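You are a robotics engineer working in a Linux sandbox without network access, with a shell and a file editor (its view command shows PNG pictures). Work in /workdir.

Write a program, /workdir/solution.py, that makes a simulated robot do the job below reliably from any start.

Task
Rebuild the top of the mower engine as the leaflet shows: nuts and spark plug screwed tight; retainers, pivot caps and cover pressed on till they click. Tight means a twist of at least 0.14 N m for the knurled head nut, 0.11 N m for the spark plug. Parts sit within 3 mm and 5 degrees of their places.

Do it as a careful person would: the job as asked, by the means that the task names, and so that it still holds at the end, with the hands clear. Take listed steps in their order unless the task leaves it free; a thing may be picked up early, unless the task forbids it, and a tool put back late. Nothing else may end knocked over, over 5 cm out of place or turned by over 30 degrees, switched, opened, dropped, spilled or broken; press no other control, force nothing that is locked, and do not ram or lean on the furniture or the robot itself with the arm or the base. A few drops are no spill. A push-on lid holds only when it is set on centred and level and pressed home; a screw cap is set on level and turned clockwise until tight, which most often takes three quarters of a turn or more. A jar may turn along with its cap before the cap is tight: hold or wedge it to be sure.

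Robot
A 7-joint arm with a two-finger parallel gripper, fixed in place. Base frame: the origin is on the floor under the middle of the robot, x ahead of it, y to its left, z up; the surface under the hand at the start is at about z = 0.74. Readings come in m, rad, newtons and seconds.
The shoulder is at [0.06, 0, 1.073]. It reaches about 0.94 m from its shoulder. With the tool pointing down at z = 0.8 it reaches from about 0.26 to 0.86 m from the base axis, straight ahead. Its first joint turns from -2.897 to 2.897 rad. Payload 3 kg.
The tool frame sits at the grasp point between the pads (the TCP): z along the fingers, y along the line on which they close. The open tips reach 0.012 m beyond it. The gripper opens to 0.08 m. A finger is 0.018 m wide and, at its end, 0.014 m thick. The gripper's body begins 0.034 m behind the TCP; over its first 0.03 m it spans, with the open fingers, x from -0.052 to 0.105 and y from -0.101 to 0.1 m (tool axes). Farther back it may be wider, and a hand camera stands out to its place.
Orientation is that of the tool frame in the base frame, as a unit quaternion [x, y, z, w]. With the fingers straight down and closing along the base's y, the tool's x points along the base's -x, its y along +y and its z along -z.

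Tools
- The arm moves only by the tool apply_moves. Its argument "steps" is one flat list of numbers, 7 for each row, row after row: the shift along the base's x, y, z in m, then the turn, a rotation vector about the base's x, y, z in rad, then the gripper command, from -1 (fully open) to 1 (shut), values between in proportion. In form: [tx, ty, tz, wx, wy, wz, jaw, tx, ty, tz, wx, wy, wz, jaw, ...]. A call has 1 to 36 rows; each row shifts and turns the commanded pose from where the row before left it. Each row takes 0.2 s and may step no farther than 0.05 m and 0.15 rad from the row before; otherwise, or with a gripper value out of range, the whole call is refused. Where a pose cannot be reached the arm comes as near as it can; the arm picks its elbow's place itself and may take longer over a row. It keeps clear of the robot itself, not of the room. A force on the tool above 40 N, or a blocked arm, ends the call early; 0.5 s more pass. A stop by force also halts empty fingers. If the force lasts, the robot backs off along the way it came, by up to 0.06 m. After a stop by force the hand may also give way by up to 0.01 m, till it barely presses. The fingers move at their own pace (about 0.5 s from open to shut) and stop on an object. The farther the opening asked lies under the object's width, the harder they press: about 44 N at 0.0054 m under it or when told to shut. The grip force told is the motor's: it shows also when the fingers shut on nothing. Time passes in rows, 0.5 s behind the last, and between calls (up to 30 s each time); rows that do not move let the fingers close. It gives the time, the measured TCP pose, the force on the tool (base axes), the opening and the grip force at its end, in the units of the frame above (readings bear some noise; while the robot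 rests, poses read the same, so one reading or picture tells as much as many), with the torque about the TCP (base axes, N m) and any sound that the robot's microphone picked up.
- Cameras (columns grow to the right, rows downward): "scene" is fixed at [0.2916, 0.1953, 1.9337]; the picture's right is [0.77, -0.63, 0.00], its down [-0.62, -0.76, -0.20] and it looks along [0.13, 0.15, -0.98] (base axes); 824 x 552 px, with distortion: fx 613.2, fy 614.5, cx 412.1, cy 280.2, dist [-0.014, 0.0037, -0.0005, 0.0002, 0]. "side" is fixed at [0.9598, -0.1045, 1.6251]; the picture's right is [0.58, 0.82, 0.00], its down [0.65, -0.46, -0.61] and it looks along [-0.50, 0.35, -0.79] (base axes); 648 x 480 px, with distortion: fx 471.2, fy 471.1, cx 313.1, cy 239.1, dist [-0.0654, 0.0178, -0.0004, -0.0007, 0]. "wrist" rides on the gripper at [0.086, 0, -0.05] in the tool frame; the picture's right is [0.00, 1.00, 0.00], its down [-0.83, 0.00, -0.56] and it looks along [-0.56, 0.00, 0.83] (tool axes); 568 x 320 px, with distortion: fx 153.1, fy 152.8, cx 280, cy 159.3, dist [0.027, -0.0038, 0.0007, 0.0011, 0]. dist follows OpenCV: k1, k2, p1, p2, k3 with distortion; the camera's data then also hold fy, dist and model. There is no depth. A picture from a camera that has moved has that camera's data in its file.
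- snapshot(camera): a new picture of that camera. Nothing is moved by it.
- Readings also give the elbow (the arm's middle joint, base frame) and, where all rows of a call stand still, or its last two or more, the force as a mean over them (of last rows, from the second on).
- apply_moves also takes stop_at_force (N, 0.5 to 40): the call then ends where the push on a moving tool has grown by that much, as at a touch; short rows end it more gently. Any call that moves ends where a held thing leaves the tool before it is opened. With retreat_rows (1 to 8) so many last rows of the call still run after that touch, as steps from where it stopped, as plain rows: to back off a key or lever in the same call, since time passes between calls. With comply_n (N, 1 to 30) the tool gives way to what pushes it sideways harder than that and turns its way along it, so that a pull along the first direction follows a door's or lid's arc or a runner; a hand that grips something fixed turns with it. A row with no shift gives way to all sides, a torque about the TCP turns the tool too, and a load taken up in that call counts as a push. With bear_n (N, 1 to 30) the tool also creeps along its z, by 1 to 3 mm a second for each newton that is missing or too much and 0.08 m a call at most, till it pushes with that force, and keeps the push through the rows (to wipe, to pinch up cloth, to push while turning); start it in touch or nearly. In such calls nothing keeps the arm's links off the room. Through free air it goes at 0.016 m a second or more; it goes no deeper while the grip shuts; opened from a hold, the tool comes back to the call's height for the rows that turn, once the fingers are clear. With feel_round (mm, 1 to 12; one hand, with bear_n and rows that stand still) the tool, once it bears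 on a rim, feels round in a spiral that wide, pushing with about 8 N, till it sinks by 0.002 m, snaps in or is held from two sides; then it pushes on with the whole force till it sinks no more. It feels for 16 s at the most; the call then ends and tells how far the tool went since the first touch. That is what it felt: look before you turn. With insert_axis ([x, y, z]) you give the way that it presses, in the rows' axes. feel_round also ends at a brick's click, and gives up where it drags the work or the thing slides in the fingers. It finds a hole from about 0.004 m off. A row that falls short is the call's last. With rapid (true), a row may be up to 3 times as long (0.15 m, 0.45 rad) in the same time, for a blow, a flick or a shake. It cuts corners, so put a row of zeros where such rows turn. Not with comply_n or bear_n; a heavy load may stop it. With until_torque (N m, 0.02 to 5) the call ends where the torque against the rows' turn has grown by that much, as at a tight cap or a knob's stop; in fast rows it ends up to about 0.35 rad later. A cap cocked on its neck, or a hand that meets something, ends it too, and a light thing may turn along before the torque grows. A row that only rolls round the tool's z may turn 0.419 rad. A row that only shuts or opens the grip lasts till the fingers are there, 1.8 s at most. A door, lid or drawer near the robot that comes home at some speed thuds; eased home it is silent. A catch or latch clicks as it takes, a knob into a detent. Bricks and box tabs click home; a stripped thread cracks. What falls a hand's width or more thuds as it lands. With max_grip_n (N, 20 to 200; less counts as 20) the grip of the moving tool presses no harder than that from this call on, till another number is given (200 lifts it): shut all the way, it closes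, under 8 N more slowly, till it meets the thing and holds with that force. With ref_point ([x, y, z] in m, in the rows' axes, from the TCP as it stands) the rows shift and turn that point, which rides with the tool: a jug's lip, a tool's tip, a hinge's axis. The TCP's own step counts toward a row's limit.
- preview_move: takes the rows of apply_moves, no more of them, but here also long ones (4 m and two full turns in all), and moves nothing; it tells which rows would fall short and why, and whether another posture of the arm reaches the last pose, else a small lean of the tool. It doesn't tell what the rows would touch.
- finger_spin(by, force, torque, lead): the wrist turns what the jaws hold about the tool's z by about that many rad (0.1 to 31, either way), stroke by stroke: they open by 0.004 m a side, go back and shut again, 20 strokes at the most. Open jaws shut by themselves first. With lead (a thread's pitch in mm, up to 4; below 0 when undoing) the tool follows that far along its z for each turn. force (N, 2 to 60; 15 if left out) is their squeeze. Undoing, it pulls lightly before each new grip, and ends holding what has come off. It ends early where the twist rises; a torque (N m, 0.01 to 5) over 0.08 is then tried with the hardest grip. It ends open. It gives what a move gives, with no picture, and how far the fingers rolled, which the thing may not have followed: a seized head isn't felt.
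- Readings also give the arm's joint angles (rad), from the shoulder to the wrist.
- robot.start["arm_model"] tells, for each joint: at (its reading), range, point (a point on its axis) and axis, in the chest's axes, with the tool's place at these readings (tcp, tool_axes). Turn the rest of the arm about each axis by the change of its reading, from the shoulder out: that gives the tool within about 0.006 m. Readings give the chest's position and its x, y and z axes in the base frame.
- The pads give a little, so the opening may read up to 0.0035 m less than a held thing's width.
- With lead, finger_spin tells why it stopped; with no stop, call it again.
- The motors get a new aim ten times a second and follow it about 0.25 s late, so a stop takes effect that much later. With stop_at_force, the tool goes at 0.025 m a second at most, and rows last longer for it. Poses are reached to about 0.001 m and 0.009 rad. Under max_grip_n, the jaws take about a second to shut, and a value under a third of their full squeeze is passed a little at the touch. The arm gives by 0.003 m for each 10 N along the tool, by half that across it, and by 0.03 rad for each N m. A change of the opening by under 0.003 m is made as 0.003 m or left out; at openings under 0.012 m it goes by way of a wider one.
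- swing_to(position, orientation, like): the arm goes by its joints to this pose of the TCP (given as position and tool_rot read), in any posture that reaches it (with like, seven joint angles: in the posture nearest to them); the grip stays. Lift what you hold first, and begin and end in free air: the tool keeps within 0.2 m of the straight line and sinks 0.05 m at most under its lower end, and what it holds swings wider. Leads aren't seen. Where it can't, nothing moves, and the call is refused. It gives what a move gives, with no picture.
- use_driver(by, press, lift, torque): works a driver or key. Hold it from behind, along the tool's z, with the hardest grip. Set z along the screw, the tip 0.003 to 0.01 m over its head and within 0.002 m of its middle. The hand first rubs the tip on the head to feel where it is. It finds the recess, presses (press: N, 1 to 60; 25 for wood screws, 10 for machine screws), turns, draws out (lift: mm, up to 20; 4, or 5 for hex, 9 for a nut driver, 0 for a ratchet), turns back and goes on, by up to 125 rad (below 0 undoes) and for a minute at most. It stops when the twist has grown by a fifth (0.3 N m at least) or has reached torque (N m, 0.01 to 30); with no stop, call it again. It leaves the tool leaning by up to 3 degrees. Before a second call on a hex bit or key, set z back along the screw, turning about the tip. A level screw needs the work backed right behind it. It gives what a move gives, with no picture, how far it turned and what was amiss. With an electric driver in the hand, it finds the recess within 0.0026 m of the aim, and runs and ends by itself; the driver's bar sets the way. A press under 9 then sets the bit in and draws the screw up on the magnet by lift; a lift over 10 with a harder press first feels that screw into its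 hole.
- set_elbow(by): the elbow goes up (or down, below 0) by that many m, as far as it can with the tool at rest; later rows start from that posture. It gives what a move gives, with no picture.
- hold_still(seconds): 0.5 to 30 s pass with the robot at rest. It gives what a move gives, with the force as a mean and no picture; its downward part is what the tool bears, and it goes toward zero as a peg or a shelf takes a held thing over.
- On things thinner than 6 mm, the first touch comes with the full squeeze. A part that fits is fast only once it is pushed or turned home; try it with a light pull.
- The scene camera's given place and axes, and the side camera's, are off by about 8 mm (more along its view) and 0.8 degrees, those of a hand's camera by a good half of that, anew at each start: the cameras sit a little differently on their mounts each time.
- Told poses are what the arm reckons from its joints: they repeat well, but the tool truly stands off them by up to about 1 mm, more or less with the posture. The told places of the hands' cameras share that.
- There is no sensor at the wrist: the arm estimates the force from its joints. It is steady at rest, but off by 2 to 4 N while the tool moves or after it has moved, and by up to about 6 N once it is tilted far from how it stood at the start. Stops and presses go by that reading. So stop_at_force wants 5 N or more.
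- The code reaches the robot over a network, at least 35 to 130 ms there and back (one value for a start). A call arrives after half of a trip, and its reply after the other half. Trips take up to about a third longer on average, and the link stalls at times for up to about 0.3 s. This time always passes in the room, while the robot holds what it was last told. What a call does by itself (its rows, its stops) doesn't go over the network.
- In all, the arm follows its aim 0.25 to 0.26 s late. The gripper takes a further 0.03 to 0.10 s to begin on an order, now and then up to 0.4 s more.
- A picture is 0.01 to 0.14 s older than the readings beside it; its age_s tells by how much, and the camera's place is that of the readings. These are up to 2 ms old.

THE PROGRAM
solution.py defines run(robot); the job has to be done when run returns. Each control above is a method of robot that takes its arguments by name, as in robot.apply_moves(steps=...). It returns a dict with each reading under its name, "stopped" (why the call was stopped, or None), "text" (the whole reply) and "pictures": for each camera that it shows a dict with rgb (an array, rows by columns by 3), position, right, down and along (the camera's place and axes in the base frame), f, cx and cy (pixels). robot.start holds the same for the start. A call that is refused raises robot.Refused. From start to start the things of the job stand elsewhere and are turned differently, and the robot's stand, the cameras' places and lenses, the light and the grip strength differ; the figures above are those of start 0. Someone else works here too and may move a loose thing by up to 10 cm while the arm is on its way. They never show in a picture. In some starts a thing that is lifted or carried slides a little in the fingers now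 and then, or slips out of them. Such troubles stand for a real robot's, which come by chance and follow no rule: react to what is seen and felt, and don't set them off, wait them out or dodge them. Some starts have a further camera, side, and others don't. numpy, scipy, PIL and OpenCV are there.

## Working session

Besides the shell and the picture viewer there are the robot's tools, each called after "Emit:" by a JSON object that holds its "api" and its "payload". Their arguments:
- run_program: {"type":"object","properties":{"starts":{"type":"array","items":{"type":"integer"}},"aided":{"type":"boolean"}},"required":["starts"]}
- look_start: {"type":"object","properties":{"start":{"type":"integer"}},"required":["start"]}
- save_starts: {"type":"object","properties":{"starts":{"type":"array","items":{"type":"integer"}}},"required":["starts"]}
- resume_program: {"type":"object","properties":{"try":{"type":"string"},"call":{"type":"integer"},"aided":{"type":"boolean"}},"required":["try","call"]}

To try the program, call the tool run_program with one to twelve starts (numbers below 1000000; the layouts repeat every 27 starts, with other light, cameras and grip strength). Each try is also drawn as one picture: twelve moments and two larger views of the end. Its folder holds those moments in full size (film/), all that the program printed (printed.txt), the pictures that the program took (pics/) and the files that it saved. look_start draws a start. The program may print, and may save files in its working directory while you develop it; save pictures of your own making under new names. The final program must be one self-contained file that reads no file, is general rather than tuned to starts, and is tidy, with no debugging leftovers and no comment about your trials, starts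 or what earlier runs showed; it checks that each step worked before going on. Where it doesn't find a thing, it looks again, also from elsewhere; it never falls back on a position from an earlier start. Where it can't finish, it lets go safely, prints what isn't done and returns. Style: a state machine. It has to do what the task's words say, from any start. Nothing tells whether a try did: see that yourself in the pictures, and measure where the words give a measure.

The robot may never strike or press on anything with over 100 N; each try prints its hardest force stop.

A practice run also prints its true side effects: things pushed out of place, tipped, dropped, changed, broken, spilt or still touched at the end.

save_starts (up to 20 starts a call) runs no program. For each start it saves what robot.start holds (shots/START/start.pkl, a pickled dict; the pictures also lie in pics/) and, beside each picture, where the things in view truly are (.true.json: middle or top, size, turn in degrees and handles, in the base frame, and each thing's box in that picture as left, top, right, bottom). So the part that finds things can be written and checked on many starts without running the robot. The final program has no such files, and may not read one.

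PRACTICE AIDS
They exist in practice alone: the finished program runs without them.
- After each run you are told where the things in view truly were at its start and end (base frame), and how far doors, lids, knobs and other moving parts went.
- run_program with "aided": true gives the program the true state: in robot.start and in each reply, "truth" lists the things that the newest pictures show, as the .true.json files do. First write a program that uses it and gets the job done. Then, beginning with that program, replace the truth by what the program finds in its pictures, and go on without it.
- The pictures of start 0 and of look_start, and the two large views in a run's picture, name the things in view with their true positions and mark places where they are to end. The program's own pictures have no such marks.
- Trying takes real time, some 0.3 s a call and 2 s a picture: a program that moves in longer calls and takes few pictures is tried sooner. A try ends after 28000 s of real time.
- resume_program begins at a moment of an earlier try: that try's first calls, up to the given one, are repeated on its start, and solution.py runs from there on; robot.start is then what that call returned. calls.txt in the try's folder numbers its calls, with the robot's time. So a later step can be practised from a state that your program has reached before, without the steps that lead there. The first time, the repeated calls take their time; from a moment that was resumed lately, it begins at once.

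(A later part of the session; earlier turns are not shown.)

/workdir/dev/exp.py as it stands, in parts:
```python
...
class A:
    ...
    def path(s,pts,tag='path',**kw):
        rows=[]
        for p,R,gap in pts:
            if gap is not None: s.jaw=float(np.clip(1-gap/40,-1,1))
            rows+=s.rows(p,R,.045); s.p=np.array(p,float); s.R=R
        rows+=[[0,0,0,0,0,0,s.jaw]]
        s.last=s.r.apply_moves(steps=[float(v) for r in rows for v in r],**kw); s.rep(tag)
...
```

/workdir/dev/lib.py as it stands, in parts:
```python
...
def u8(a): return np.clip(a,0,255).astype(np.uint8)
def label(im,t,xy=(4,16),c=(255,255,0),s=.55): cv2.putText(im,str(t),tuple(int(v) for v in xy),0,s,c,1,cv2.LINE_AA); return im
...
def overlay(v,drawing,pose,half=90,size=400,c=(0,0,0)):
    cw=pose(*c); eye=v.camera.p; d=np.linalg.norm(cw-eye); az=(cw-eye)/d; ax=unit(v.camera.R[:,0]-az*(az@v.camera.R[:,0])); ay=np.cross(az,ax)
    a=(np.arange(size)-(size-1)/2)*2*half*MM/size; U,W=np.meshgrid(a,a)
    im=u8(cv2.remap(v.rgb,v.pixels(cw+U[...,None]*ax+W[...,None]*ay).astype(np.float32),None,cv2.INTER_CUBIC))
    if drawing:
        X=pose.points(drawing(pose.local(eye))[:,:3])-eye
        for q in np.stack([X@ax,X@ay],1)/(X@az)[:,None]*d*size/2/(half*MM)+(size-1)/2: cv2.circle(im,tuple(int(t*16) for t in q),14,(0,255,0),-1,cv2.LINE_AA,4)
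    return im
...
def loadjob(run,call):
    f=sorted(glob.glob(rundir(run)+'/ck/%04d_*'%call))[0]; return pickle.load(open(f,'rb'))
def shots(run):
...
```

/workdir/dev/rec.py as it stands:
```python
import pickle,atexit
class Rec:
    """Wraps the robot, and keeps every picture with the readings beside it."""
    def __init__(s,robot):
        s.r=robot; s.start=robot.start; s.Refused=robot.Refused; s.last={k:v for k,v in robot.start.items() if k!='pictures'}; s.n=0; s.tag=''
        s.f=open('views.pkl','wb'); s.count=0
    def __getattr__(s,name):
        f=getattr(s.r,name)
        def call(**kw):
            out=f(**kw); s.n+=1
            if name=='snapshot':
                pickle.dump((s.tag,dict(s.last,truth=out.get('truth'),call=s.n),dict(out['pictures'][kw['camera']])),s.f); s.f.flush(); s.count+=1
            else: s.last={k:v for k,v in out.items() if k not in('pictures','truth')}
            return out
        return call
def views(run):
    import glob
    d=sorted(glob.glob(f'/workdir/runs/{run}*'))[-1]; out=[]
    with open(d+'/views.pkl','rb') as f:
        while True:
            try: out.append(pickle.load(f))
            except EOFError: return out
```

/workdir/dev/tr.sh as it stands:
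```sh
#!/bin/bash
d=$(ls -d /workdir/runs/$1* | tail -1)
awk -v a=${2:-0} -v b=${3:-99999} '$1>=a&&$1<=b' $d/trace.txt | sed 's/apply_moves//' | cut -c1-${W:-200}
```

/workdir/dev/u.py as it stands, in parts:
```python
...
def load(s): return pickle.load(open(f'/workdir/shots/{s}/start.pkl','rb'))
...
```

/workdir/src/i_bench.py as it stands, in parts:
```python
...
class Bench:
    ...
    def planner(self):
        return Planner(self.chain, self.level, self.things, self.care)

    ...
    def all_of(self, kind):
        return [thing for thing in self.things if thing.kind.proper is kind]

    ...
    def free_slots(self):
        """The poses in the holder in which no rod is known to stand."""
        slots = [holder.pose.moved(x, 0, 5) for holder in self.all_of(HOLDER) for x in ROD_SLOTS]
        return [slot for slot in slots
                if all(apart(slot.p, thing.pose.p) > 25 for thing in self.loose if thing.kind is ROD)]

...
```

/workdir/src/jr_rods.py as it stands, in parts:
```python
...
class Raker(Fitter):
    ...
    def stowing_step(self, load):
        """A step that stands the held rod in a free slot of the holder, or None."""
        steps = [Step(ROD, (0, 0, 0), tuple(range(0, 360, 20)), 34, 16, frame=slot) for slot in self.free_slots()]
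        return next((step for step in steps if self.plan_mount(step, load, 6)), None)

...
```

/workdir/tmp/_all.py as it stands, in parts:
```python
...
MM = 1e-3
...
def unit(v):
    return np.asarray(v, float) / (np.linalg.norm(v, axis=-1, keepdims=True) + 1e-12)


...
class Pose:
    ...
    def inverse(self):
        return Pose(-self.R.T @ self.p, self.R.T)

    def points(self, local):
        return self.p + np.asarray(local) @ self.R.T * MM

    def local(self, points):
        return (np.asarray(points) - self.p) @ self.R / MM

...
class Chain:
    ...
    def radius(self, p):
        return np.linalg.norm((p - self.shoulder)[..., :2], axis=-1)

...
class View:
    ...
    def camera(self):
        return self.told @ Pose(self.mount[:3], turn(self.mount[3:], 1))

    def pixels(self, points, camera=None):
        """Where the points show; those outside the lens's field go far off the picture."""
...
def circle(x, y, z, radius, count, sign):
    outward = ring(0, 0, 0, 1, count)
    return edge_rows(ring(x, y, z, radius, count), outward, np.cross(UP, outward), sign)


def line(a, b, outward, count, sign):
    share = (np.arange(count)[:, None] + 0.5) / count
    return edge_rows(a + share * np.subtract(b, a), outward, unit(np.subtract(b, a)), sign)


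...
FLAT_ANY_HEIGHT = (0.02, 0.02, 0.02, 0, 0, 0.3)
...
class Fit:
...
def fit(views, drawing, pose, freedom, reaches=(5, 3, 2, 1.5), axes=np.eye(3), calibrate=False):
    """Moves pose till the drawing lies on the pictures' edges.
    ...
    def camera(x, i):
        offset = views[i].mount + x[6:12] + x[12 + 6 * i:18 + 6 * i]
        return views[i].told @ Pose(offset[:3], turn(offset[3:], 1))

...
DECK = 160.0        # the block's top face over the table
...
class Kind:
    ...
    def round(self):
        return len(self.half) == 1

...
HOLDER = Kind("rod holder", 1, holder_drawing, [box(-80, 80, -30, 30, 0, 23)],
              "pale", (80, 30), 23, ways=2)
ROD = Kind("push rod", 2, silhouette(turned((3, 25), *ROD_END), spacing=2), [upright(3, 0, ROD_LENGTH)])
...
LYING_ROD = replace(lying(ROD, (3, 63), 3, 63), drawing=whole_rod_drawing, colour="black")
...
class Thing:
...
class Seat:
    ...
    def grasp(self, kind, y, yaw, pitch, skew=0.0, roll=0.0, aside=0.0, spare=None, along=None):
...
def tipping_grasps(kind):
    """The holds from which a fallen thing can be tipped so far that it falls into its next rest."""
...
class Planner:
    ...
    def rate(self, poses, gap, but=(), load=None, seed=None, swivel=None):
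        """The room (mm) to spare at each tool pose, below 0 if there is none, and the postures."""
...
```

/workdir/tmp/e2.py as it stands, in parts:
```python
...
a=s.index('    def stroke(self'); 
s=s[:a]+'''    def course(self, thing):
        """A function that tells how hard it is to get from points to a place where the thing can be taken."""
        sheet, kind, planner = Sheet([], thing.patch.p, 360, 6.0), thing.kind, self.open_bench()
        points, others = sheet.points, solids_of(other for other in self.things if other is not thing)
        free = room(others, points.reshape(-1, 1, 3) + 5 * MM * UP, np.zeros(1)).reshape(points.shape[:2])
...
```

```bash
cd /workdir && for s in 0 3 9 10 14 19; do echo == $s; grep -vE "calibrate|deck touch|sight" runs/058_start$s/notes.txt | cut -c1-170 | tail -n +6 | awk '!/peck/ || ++n<5'; done
```

```text
== 0
[60 v15 t113] == LOCATE gasket cpu=17.5 wall=87.6
[67 v16 t122] grip push rod gap=5.0 force=44.0 miss=(0.09,0.00,-0.02) cost=0.00
[73 v16 t133] TRUTH push rod [ 278.  140. -133.]
[73 v16 t133] TRUTH push rod [346. 128. -92.]
[73 v16 t133] == LOCATE gasket cpu=17.9 wall=95.7
[81 v18 t152] holder match=0.96 seen=1.00 moved=(1.81,0.23,0.00)
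[81 v18 t152] slot match=0.20 seen=1.00 lean=(2.2,-10.0,-0.58)
[81 v18 t152] streak score=0.36
[87 v20 t164] lying rod match=(0.39,0.74,0.49,0.45,0.66,0.51,0.36,0.42)
[87 v20 t164] search push rod moved=78.3 at=(278.0,137.9,-138.6) tilt=10.1
[87 v20 t164] FOUND True
[87 v20 t164] == LOCATE gasket cpu=20.4 wall=110.7
[87 v20 t164] TIPUP False
[87 v20 t164] == LOCATE gasket cpu=20.4 wall=110.8
[98 v21 t185] grip push rod gap=4.6 force=43.8 miss=(-0.06,0.00,0.12) cost=5.0
[102 v21 t192] !! {'heard': 'thud'}
[103 v21 t194] !! {'heard': 'thud'}
[104 v21 t197] TRUTH push rod [ 278.  139. -133.]
[104 v21 t197] TRUTH push rod [ 302.  -49. -157.]
[104 v21 t197] == LOCATE gasket cpu=20.9 wall=121.2
[112 v23 t215] holder match=0.98 seen=1.00 moved=(0.82,-1.34,0.00)
[112 v23 t215] slot match=0.18 seen=1.00 lean=(10.9,-6.9,-0.96)
[112 v23 t215] slot match=0.28 seen=1.00 lean=(-18.3,-3.5,-1.76)
[112 v23 t215] streak score=0.35
[120 v25 t234] lying rod match=(0.70,0.36,0.78,0.59,0.70,0.45,0.48,0.49)
[120 v25 t234] search push rod moved=142.1 at=(302.2,-47.4,-159.9) tilt=4.0
[120 v25 t234] FOUND True
[120 v25 t234] == LOCATE gasket cpu=23.5 wall=134.8
[120 v25 t234] TIPUP False
[120 v25 t234] == LOCATE gasket cpu=23.5 wall=134.8
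== 3
[64 v15 t120] == LOCATE gasket cpu=16.3 wall=90.1
[72 v16 t130] grip push rod gap=4.8 force=43.2 miss=(-0.22,-0.00,0.37) cost=0.00
[78 v16 t141] TRUTH push rod [255.  61. -92.]
[78 v16 t141] TRUTH push rod [309.  61. -92.]
[78 v16 t141] == LOCATE gasket cpu=16.7 wall=97.6
[86 v18 t159] holder match=0.98 seen=1.00 moved=(1.47,0.30,0.00)
[86 v18 t159] slot match=1.00 seen=1.00 lean=(-2.3,-9.4,-0.26)
[86 v18 t159] search push rod moved=9.0 at=(251.9,55.4,-155.3) tilt=0.00
[86 v18 t159] FOUND False
[86 v18 t159] == LOCATE gasket cpu=17.1 wall=103.0
[94 v19 t170] grip push rod gap=4.8 force=43.3 miss=(0.03,0.00,-0.05) cost=0.00
[98 v19 t176] !! {'heard': 'thud'}
[100 v19 t182] TRUTH push rod [250.  61. -92.]
[100 v19 t182] TRUTH push rod [ 283.  -17. -144.]
[100 v19 t182] == LOCATE gasket cpu=17.6 wall=111.0
[108 v21 t200] holder match=1.00 seen=1.00 moved=(-3.8,-0.12,0.00)
[108 v21 t200] slot match=0.26 seen=1.00 lean=(-7.5,-11.4,-0.65)
[108 v21 t200] streak score=0.42
[116 v23 t218] lying rod match=(0.36,0.34,0.47,0.61,0.34,0.66,0.32,0.46)
[116 v23 t218] streak score=0.33
[124 v25 t241] lying rod match=(0.15,0.20,0.15,0.14,0.20,0.21,0.21,0.23)
[124 v25 t241] streak score=0.33
[132 v27 t264] lying rod match=(0.17,0.14,0.17,0.17,0.11,0.16,0.11,0.12)
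[132 v27 t264] streak score=0.30
[140 v29 t281] lying rod match=(0.44,0.46,0.51,0.54,0.50,0.53,0.32,0.44)
[140 v29 t281] TROUBLE the push rod is not where it was
[141 v29 t285] == LOCATE gasket cpu=22.6 wall=143.0
== 9
[66 v15 t126] == LOCATE gasket cpu=16.9 wall=84.1
[72 v16 t135] grip push rod gap=4.7 force=44.3 miss=(-0.03,0.00,-0.13) cost=0.00
[78 v16 t146] TRUTH push rod [310.  55. -92.]
[78 v16 t146] TRUTH push rod [360.  55. -92.]
[78 v16 t146] == LOCATE gasket cpu=17.4 wall=92.9
[84 v18 t155] holder match=0.96 seen=1.00 moved=(3.1,-0.02,0.00)
[84 v18 t155] slot match=1.00 seen=1.00 lean=(7.8,-4.8,-0.50)
[84 v18 t155] search push rod moved=6.9 at=(315.0,51.5,-155.5) tilt=0.00
[84 v18 t155] FOUND False
[84 v18 t155] == LOCATE gasket cpu=17.8 wall=96.7
[90 v19 t163] grip push rod gap=4.7 force=43.8 miss=(-0.17,0.00,-0.14) cost=0.00
[94 v19 t170] !! {'heard': 'thud'}
[96 v19 t176] TRUTH push rod [309.  54. -92.]
[96 v19 t176] TRUTH push rod [363.  59. -92.]
[96 v19 t176] == LOCATE gasket cpu=18.2 wall=105.4
[104 v21 t193] holder match=0.98 seen=1.00 moved=(-2.1,-0.12,0.00)
[104 v21 t193] slot match=1.00 seen=0.95 lean=(2.1,0.11,-0.11)
[104 v21 t193] search push rod moved=6.6 at=(362.1,57.2,-155.1) tilt=0.00
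[104 v21 t193] FOUND False
[104 v21 t193] == LOCATE gasket cpu=18.6 wall=111.7
== 10
[60 v15 t109] == LOCATE gasket cpu=16.6 wall=84.3
[60 v15 t109] == LOCATE gasket cpu=16.6 wall=84.3
[68 v16 t120] grip push rod gap=4.8 force=44.2 miss=(-0.05,-0.00,-0.11) cost=0.00
[74 v16 t131] TRUTH push rod [263.  60. -92.]
[74 v16 t131] TRUTH push rod [319.  64. -92.]
[74 v16 t131] == LOCATE gasket cpu=17.0 wall=92.5
[82 v18 t148] holder match=0.96 seen=1.00 moved=(1.69,-0.06,0.00)
[82 v18 t148] slot match=1.00 seen=1.00 lean=(-6.7,-6.5,-0.27)
[82 v18 t148] search push rod moved=10.4 at=(260.8,55.5,-155.3) tilt=0.00
[82 v18 t148] FOUND False
[82 v18 t148] == LOCATE gasket cpu=17.4 wall=97.8
[94 v21 t173] holder match=0.94 seen=1.00 moved=(-0.10,0.00,0.00)
[94 v21 t173] slot match=0.98 seen=0.97 lean=(-8.9,-6.0,-0.30)
[94 v21 t173] search push rod moved=4.4 at=(313.4,59.0,-155.3) tilt=0.00
[104 v22 t188] grip push rod gap=4.8 force=43.5 miss=(0.21,-0.00,0.41) cost=0.00
[108 v22 t195] !! {'heard': 'thud'}
[110 v22 t200] TRUTH push rod [261.  59. -92.]
[110 v22 t200] TRUTH push rod [ 272.   52. -133.]
[110 v22 t200] == LOCATE gasket cpu=18.6 wall=115.0
[118 v24 t217] holder match=0.98 seen=1.00 moved=(-1.01,-0.09,0.00)
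[118 v24 t217] slot match=0.24 seen=1.00 lean=(-12.3,-11.6,-1.11)
[118 v24 t217] streak score=0.39
[126 v26 t237] lying rod match=(0.36,0.74,0.37,0.37,0.62,0.48,0.48,0.35)
[126 v26 t237] search push rod moved=37.6 at=(273.4,51.6,-135.8) tilt=1.67
[126 v26 t237] FOUND True
[126 v26 t237] == LOCATE gasket cpu=21.1 wall=127.4
[136 v27 t254] grip push rod gap=4.5 force=44.3 miss=(-1.63,-0.00,2.0) cost=7
[142 v28 t265] holder match=0.90 seen=1.00 moved=(-0.19,-0.32,0.00)
[146 v29 t273] rod tip match=0.90 shift=(0.67,-1.33,-0.74)
[150 v29 t280] peck shift=(0.00,0.00,0.00) above=19.2 force=(1.00,0.30,1.00)
[153 v29 t284] peck shift=(2.5,0.00,0.00) above=18.9 force=(-0.70,-0.10,0.30)
[155 v29 t286] peck shift=(1.25,2.2,0.00) above=19.0 force=(-1.30,-0.60,0.00)
[159 v29 t292] peck shift=(-1.25,2.2,0.00) above=19.0 force=(-0.10,1.70,1.40)
[176 v31 t322] holder match=0.94 seen=1.00 moved=(0.16,-0.06,0.00)
[176 v31 t322] slot match=1.00 seen=0.97 lean=(-12.6,-4.4,-0.58)
[176 v31 t322] search push rod moved=13.3 at=(308.6,59.6,-155.6) tilt=0.00
[176 v31 t322] TIPUP True
[176 v31 t322] == LOCATE gasket cpu=22.4 wall=159.6
== 14
[70 v16 t132] == LOCATE gasket cpu=16.1 wall=87.4
[77 v17 t141] grip push rod gap=4.8 force=35.1 miss=(0.09,-0.00,-0.36) cost=0.00
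[83 v17 t152] TRUTH push rod [ 324.   15. -133.]
[83 v17 t152] TRUTH push rod [382.  18. -92.]
[83 v17 t152] == LOCATE gasket cpu=16.5 wall=95.2
[91 v19 t170] holder match=0.92 seen=1.00 moved=(2.0,0.03,0.00)
[91 v19 t170] slot match=0.39 seen=1.00 lean=(0.43,-17.7,-1.36)
[91 v19 t170] streak score=0.42
[99 v21 t192] lying rod match=(0.21,0.21,0.29,0.19,0.17,0.25,0.17,0.28)
[99 v21 t192] streak score=0.37
[107 v23 t210] lying rod match=(0.37,0.55,0.61,0.44,0.51,0.40,0.44,0.38)
[107 v23 t210] streak score=0.29
[115 v25 t229] lying rod match=(0.21,0.21,0.26,0.28,0.23,0.27,0.25,0.25)
[115 v25 t229] streak score=0.29
[123 v27 t248] lying rod match=(0.28,0.49,0.41,0.58,0.41,0.52,0.44,0.40)
[123 v27 t248] TROUBLE the push rod is not where it was
[124 v27 t252] == LOCATE gasket cpu=21.4 wall=127.4
[134 v29 t270] grip push rod gap=5.0 force=34.6 miss=(0.34,0.00,-0.32) cost=0.00
[138 v29 t276] !! {'heard': 'thud'}
[140 v29 t282] TRUTH push rod [ 329.   14. -133.]
[140 v29 t282] TRUTH push rod [ 365.  123. -157.]
[140 v29 t282] == LOCATE gasket cpu=22.2 wall=137.6
[148 v31 t300] holder match=0.94 seen=1.00 moved=(5.9,-0.31,0.00)
[148 v31 t300] slot match=0.24 seen=1.00 lean=(-9.7,9.9,-0.81)
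[148 v31 t300] slot match=0.28 seen=1.00 lean=(-2.2,-13.7,-0.80)
[148 v31 t300] streak score=0.46
[154 v33 t314] lying rod match=(0.71,0.32,0.56,0.62,0.42,0.46,0.34,0.42)
[154 v33 t314] search push rod moved=166.9 at=(364.2,123.4,-160.0) tilt=0.00
[154 v33 t314] FOUND True
[154 v33 t314] == LOCATE gasket cpu=24.8 wall=148.4
[165 v34 t336] !! {'stopped': 'stopped in row 1: the force on the tool passed its limit at 40 N (the readings are from after the stop); the commanded pose is now the meas
[165 v34 t336] grip push rod gap=5.8 force=0.40 miss=(-1.26,0.00,0.71) cost=10
[171 v35 t348] holder match=0.92 seen=1.00 moved=(-0.64,0.12,0.00)
[175 v36 t357] rod tip match=0.78 shift=(-3.8,-0.59,8.2)
[177 v36 t361] peck shift=(0.00,0.00,0.00) above=17.7 force=(-0.50,-1.60,-0.40)
[180 v36 t365] peck shift=(2.5,0.00,0.00) above=17.6 force=(-1.40,-1.90,0.40)
[182 v36 t368] peck shift=(1.25,2.2,0.00) above=17.5 force=(-0.80,-0.70,-1.80)
[185 v36 t372] peck shift=(-1.25,2.2,0.00) above=17.6 force=(0.00,-1.60,-1.20)
[251 v36 t463] !! {'heard': 'thud'}
[260 v38 t483] holder match=1.00 seen=1.00 moved=(0.25,0.11,0.00)
[260 v38 t483] slot match=0.46 seen=1.00 lean=(-2.6,-16.7,-1.28)
[260 v38 t483] slot match=0.31 seen=1.00 lean=(5.2,-13.5,-0.97)
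[260 v38 t483] streak score=0.42
[268 v40 t505] lying rod match=(0.15,0.18,0.18,0.17,0.19,0.17,0.19,0.20)
[268 v40 t505] streak score=0.34
[276 v42 t524] lying rod match=(0.30,0.71,0.43,0.49,0.42,0.54,0.38,0.47)
[276 v42 t524] search push rod moved=64.5 at=(316.6,21.8,-136.0) tilt=4.4
[276 v42 t524] TROUBLE the push rod has fallen back
[277 v42 t528] == LOCATE gasket cpu=29.8 wall=225.1
== 19
[62 v15 t118] slot match=1.00 seen=1.00 lean=(-0.69,-3.9,-0.02)
[62 v15 t118] == LOCATE gasket cpu=16.7 wall=87.1
[62 v15 t118] == LOCATE gasket cpu=16.7 wall=87.1
[68 v16 t126] grip push rod gap=4.9 force=32.4 miss=(0.11,0.00,0.05) cost=0.00
[74 v16 t137] TRUTH push rod [283. 180. -92.]
[74 v16 t137] TRUTH push rod [332. 177. -92.]
[74 v16 t137] == LOCATE gasket cpu=17.0 wall=94.3
[82 v18 t155] holder match=0.98 seen=1.00 moved=(1.18,0.02,0.00)
[82 v18 t155] slot match=0.97 seen=1.00 lean=(9.8,-0.32,-0.57)
[82 v18 t155] search push rod moved=6.5 at=(288.9,179.4,-155.6) tilt=0.00
[82 v18 t155] FOUND False
[82 v18 t155] == LOCATE gasket cpu=17.5 wall=100.0
[88 v19 t163] grip push rod gap=4.9 force=32.8 miss=(0.13,-0.00,-0.02) cost=0.00
[92 v19 t170] !! {'heard': 'thud'}
[94 v19 t176] TRUTH push rod [281. 179. -92.]
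[94 v19 t176] TRUTH push rod [ 285.   43. -157.]
[94 v19 t176] == LOCATE gasket cpu=17.9 wall=107.4
[102 v21 t193] holder match=1.00 seen=1.00 moved=(-2.1,0.03,0.00)
[102 v21 t193] slot match=0.25 seen=1.00 lean=(-6.8,-10.1,-0.52)
[102 v21 t193] streak score=0.35
[110 v23 t212] lying rod match=(0.73,0.40,0.74,0.59,0.64,0.50,0.51,0.32)
[110 v23 t212] search push rod moved=139.1 at=(285.4,42.7,-160.0) tilt=0.00
[110 v23 t212] FOUND True
[110 v23 t212] == LOCATE gasket cpu=20.4 wall=120.8
[110 v23 t212] TIPUP False
[110 v23 t212] == LOCATE gasket cpu=20.5 wall=120.9
```

```bash
cd /workdir && cat > tmp/m6.py <<'E'
import sys; sys.path.insert(0,'/workdir/dev')
from lib import *
ims=[]
for run,idx in (('058_start11',(18,26,36,38,42,46)),('058_start12',(18,20,22,27,31,37))):
    S=shots(run)
    for i in idx:
        v=S[i]; pose=v.hand@v.load.pose
        ims.append(label(overlay(v,rod_tip_drawing,pose,45,300,(0,0,15)),i))
for run,idx in (('058_start14',(32,33,35,36)),('058_start10',(26,29))):
    S=shots(run)
    for i in idx:
        v=S[i]
        ims.append(label(overlay(v,rod_tip_drawing,v.hand@v.load.pose,45,300,(0,0,5)) if v.load else cv2.resize(u8(v.rgb)[60:260,184:384],(300,300),interpolation=cv2.INTER_CUBIC),i))
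cv2.imwrite('/workdir/tmp/a.png',np.vstack([np.hstack(ims[k:k+6]) for k in (0,6,12)])[...,::-1])
E
python tmp/m6.py; dev/tr.sh 058_start14 156 167 | cut -c1-260
```

```text
156 swing_to n0  t323.8 p[0.733, 0.193, 1.079] F[0.0, -2.3, -0.1] T[0.07, -0.16, -0.1] g0.0159 0.1 q[0.209, 0.431, -0.038, 1.501, 0.485, 1.178, 1.56] 
157  n12  t326.8 p[0.7973, 0.2114, 0.8009] F[-0.8, -0.4, -0.9] T[-0.11, -0.04, -0.05] g0.0199 0.1 q[0.176, 1.018, 0.044, 1.227, 0.517, 0.874, 1.442] 
159  n3  t328.1 p[0.7965, 0.219, 0.7826] F[0.7, 0.6, 0.5] T[-0.22, -0.2, -0.04] g0.0199 0.0 q[0.183, 1.056, 0.052, 1.21, 0.52, 0.848, 1.428] 
160  n3  t329.3 p[0.7969, 0.2196, 0.7825] F[0.2, -0.4, 0.3] T[-0.07, -0.22, -0.09] g0.0199 0.0 q[0.185, 1.065, 0.049, 1.192, 0.513, 0.864, 1.44] 
161  n11 {'stop_at_force': 8} t332.1 p[0.7973, 0.2312, 0.7545] F[-0.4, -1.3, 1.4] T[0.13, -0.1, -0.02] g0.0199 0.0 q[0.201, 1.138, 0.054, 1.134, 0.513, 0.841, 1.447] 
162  n3  t333.3 p[0.7973, 0.2312, 0.7545] F[0.0, -1.2, 1.6] T[0.14, -0.1, -0.02] g0.0199 0.0 q[0.201, 1.138, 0.054, 1.134, 0.513, 0.841, 1.447] 
163  n3  t334.4 p[0.7973, 0.2313, 0.7545] F[-0.6, -2.3, 3.4] T[0.12, -0.08, 0.01] g0.0199 0.1 q[0.201, 1.138, 0.052, 1.134, 0.513, 0.841, 1.447] 
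164  n3  t335.6 p[0.7973, 0.2311, 0.7545] F[-1.1, -3.5, 5.1] T[0.21, -0.04, 0.03] g0.0199 0.4 q[0.195, 1.136, 0.061, 1.14, 0.52, 0.836, 1.435] 
165  n1  t336.4 p[0.7964, 0.2318, 0.7545] F[-0.6, -1.7, 1.8] T[0.16, -0.27, 0.11] g0.0058 0.4 q[0.195, 1.136, 0.059, 1.138, 0.518, 0.84, 1.438] {'stopped': 'stopped in row 1: the force on the tool pas
166  n6  t338.2 p[0.7966, 0.2108, 0.7979] F[0.9, -0.9, -0.7] T[0.03, -0.09, -0.03] g0.0046 35.2 q[0.176, 1.025, 0.044, 1.222, 0.51, 0.878, 1.436] 
167  n12  t341.2 p[0.7325, 0.1924, 1.0783] F[-0.3, -1.8, -0.8] T[0.3, -0.18, 0.03] g0.0046 35.4 q[0.171, 0.428, 0.009, 1.51, 0.464, 1.168, 1.569] 
```

View /workdir/tmp/a.png

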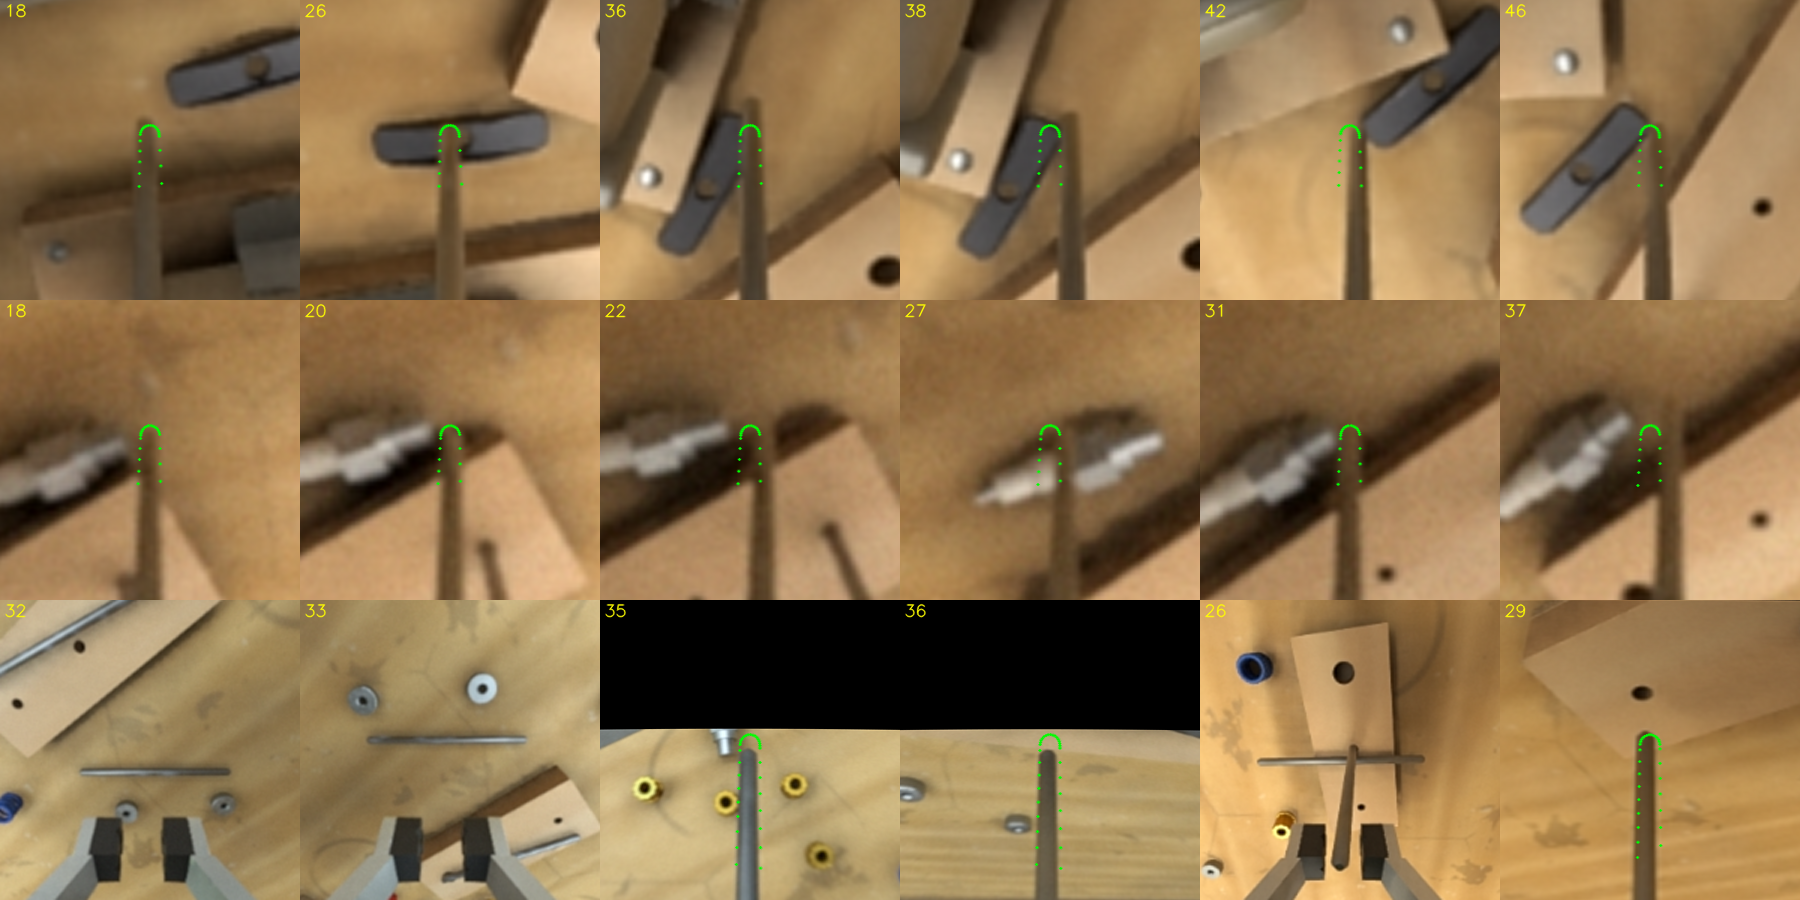

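```bash
cd /workdir && grep -E "peck" runs/058_start10/notes.txt | cut -c1-90; grep -E "peck" runs/058_start14/notes.txt | cut -c1-70 | awk 'NR%3==0'; cat > tmp/m7.py <<'E'
import sys; sys.path.insert(0,'/workdir/dev')
from lib import *
np.set_printoptions(precision=2,suppress=True,linewidth=200)
ims=[]
def strip(v,pose):
    c=pose(z=63); eye=v.camera.p; ax=pose.R[:,2]; ay=unit(np.cross(ax,c-eye))
    U,W=np.meshgrid(np.arange(-75,75,.25)*MM,np.arange(-15,15,.25)*MM)
    im=u8(cv2.remap(v.rgb,v.pixels(c+U[...,None]*ax+W[...,None]*ay).astype(np.float32),None,cv2.INTER_CUBIC))
    for u in range(-63,64,9):
        for w in (-3,3): cv2.circle(im,(int((u+75)*4),int((w+15)*4)),1,(0,255,0),-1)
    return im
for run,call,idx in (('058_start0',87,(19,20)),('058_start0',120,(24,25)),('058_start10',126,(25,26)),('058_start14',154,(32,33)),('058_start19',110,(22,23))):
    S=shots(run); job=loadjob(run,call); rod=[t for t in job.loose if t.kind is LYING_ROD][-1]
    ims.append(np.hstack([strip(S[i],rod.pose) for i in idx]))
    G=tipping_grasps(LYING_ROD)
    sp,q=job.planner.rate([rod.pose@g.tool for g in G],[g.opening for g in G],(rod,),swivel=0.)
    print(run,job.deck.local(rod.pose.points([[0,0,0],[0,0,126]])).round(1).tolist(),sp,[bool(job.stowing_step(Thing(ROD,g.held.inverse()))) for g in G[::2]],'holder r %.2f'%job.chain.radius(job.all_of(HOLDER)[0].pose.p))
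cv2.imwrite('/workdir/tmp/a.png',np.vstack(ims)[...,::-1])
job=loadjob('058_start11',239); print(job.load.pose.p*1e3,job.load.pose.R[:,2],job.grasp.held.inverse().p*1e3,job.grasp.held.inverse().R[:,2],len(job.free_slots()))
print(job.stowing_step(job.load),job.stowing_step(Thing(ROD,job.grasp.held.inverse())))
E
python tmp/m7.py
```

```text
[150 v29 t280] peck shift=(0.00,0.00,0.00) above=19.2 force=(1.00,0.30,1.00)
[153 v29 t284] peck shift=(2.5,0.00,0.00) above=18.9 force=(-0.70,-0.10,0.30)
[155 v29 t286] peck shift=(1.25,2.2,0.00) above=19.0 force=(-1.30,-0.60,0.00)
[159 v29 t292] peck shift=(-1.25,2.2,0.00) above=19.0 force=(-0.10,1.70,1.40)
[162 v29 t296] peck shift=(-2.5,0.00,0.00) above=18.8 force=(-0.30,0.80,-0.20)
[164 v29 t298] peck shift=(-1.25,-2.2,0.00) above=19.1 force=(0.00,-1.40,1.30)
[182 v36 t368] peck shift=(1.25,2.2,0.00) above=17.5 force=(-0.80,-0.7
[191 v36 t380] peck shift=(-1.25,-2.2,0.00) above=17.4 force=(0.30,-0.
[199 v36 t391] peck shift=(4.0,2.9,0.00) above=17.1 force=(1.30,-1.60,
[210 v36 t405] peck shift=(-4.0,2.9,0.00) above=16.9 force=(0.30,-0.70
[216 v36 t414] peck shift=(-1.55,-4.8,0.00) above=16.6 force=(-1.00,-2
[225 v36 t427] peck shift=(7.5,0.00,0.00) above=15.8 force=(1.00,-1.70
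[234 v36 t439] peck shift=(1.67,7.3,0.00) above=15.2 force=(0.00,-0.90
[246 v36 t456] peck shift=(-6.8,3.3,0.00) above=14.4 force=(0.00,-2.0,
058_start0 [[215.4, 143.2, -133.0], [340.9, 133.6, -138.3]] [-15.16 -45.34 -18.42 -23.72 -13.99 -48.95 -28.76 -99.  ] [True, True, True, True] holder r 0.80
058_start0 [[299.5, -110.3, -155.7], [304.6, 15.6, -158.1]] [-99. -99. -99. -99. -99. -99. -99. -99.] [True, True, True, True] holder r 0.80
058_start10 [[269.7, -11.3, -132.7], [276.9, 114.5, -132.8]] [-14.25 -11.15 -17.24 -21.07 -99.     1.7  -25.11 -25.61] [True, True, True, True] holder r 0.72
058_start14 [[319.9, 168.2, -157.0], [408.4, 78.5, -157.0]] [ -0.61 -99.     6.75 -99.    -3.22 -99.    10.07 -99.  ] [True, True, True, True] holder r 0.68
058_start19 [[275.9, -19.5, -157.0], [295.0, 105.0, -157.0]] [-40.35 -99.   -23.79 -99.   -37.2  -99.    -0.68 -99.  ] [True, True, True, True] holder r 0.75
[  1.15  -4.96 125.94] [ 0.09  0.02 -1.  ] [-21.12   0.   122.3 ] [ 0.17  0.   -0.98] 1
None Step(kind=Kind(name='push rod', count=2, drawing=<function silhouette.<locals>.<lambda> at 0x7f5bd25dc900>, boxes=[((0, 0, 0), (0, 0, 126), 3)], colour='', half=(), level=8.0, rest=<lib.Pose object at 0x7f5bd2da69c0>, ways=1, righted=None), place=(0, 0, 0), turns=(0, 20, 40, 60, 80, 100, 120, 140, 160, 180, 200, 220, 240, 260, 280, 300, 320, 340), lift=34, opening=16, sweep=0.0, frame=<lib.Pose object at 0x7f5bd21158b0>)
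```

View /workdir/tmp/a.png

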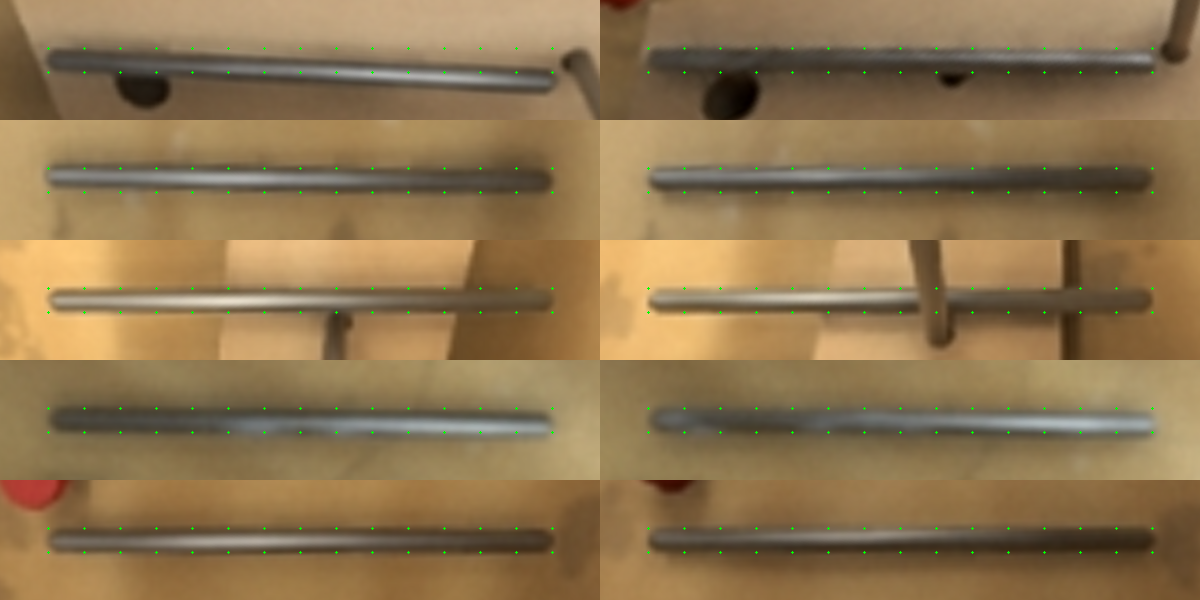

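```bash
cd /workdir && cat > tmp/m8.py <<'E'
import sys; sys.path.insert(0,'/workdir/dev')
from lib import *
np.set_printoptions(precision=2,suppress=True,linewidth=200)
for run,idx in (('058_start0',(18,19,20,23)),('058_start10',(24,25,26,28)),('058_start14',(19,22,23,31,32,33)),('058_start19',(21,22,23))):
    S=shots(run); V=[S[i] for i in idx]; h=[t for t in V[-1].things if t.kind is HOLDER][0]; lv=V[0].deck(z=-DECK)[2]
    f=fit(V,holder_drawing,h.pose,FLAT_ANY_HEIGHT); out=[round((f.pose.p[2]-lv)*1e3+23,1)]
    for dr in ([line((s*80,-20,23),(s*80,20,23),(s,0,0),10,0) for s in (-1,1)]):
        g=fit(V,lambda e:dr,f.pose,(0.01,0,0,0,0,0),(3,2,1.5),axes=f.pose.R); out.append(f.pose.local(g.pose.p)[0].round(1))
    for dr in ([line((-70,s*30,23),(70,s*30,23),(0,s,0),10,0) for s in (-1,1)]):
        g=fit(V,lambda e:dr,f.pose,(0,0.01,0,0,0,0),(3,2,1.5),axes=f.pose.R); out.append(f.pose.local(g.pose.p)[1].round(1))
    print(run,np.array(out),end=' ')
    for x,r in ((-55,7),(0,3.5),(55,3.5)):
        g=fit(V,lambda e:circle(x,0,23,r,16,1),f.pose,(.01,.01,0,0,0,0),(4,3,2,1.5)); print(x,f.pose.local(g.pose.p)[:2].round(1),round(g.match,2),end=' ')
    print()
E
python tmp/m8.py
```

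```text
058_start0 [24.4  0.   0.  -0.1  0.2] -55 [-0.   0.2] 0.91 0 [0.6 0.6] 0.5 55 [-0.   0.1] 0.83 
058_start10 [23.9  0.  -0.1 -0.  -0. ] -55 [0. 0.] 0.89 0 [-0.1  0.2] 0.78 55 [-0.1  0.1] 1.0 
058_start14 [24.1  1.9  1.9 -0.1  0.1] -55 [1.6 0.2] 0.42 0 [-3.4 -0.1] 0.48 55 [-2.5  0. ] 0.31 
058_start19 [24.5  0.1  0.1 -0.1 -0. ] -55 [0. 0.] 1.0 0 [0.1 0.2] 0.83 55 [0. 0.] 1.0 
```

```bash
cd /workdir; ls src tmp | head -100; wc -l src/*
```

```text
src:
a_base.py
b_kin.py
c_view.py
d_fit.py
e_parts.py
f_find.py
g_arm.py
h_plan.py
i_bench.py
ik_gasket.py
j_skills.py
jr_rods.py
k_job.py

tmp:
_all.py
a.png
b.png
bad0.pkl
bad1.pkl
block.pkl
c.png
c14.py
c14b.py
cal.pkl
d1.txt
d2.txt
e.py
e1.py
e2.py
e3.py
e4.py
e5.py
e6.py
ex.py
g1.py
g2.py
g21.py
g3.py
h1.txt
h2.txt
h3.py
h4.py
head.pkl
hook.py
hook_drag.py
hook_roddrop.py
hook_rods.py
hook_topple.py
leaf.png
lineups.pkl
low.pkl
lu1.py
lu2.py
m.py
m0.png
m1.png
m1.py
m10.png
m11.png
m12.png
m13.png
m14.png
m15.png
m2.png
m2.py
m3.png
m3.py
m4.png
m4.py
m5.png
m5.py
m6.png
m6.py
m7.png
m7.py
m8.png
m8.py
m9.png
mont0.png
mont1.png
mont2.png
ms.py
o0
o1
pm.py
pm1.txt
pm2.txt
pm3.py
pm4.py
r1.py
r2.py
rods.pkl
rs.py
rs2.py
rs3.py
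rv.py
s.py
src_051
   116 src/a_base.py
   153 src/b_kin.py
   165 src/c_view.py
   187 src/d_fit.py
   197 src/e_parts.py
   208 src/f_find.py
   137 src/g_arm.py
   247 src/h_plan.py
   387 src/i_bench.py
   248 src/ik_gasket.py
   393 src/j_skills.py
   172 src/jr_rods.py
   194 src/k_job.py
  2804 total
```

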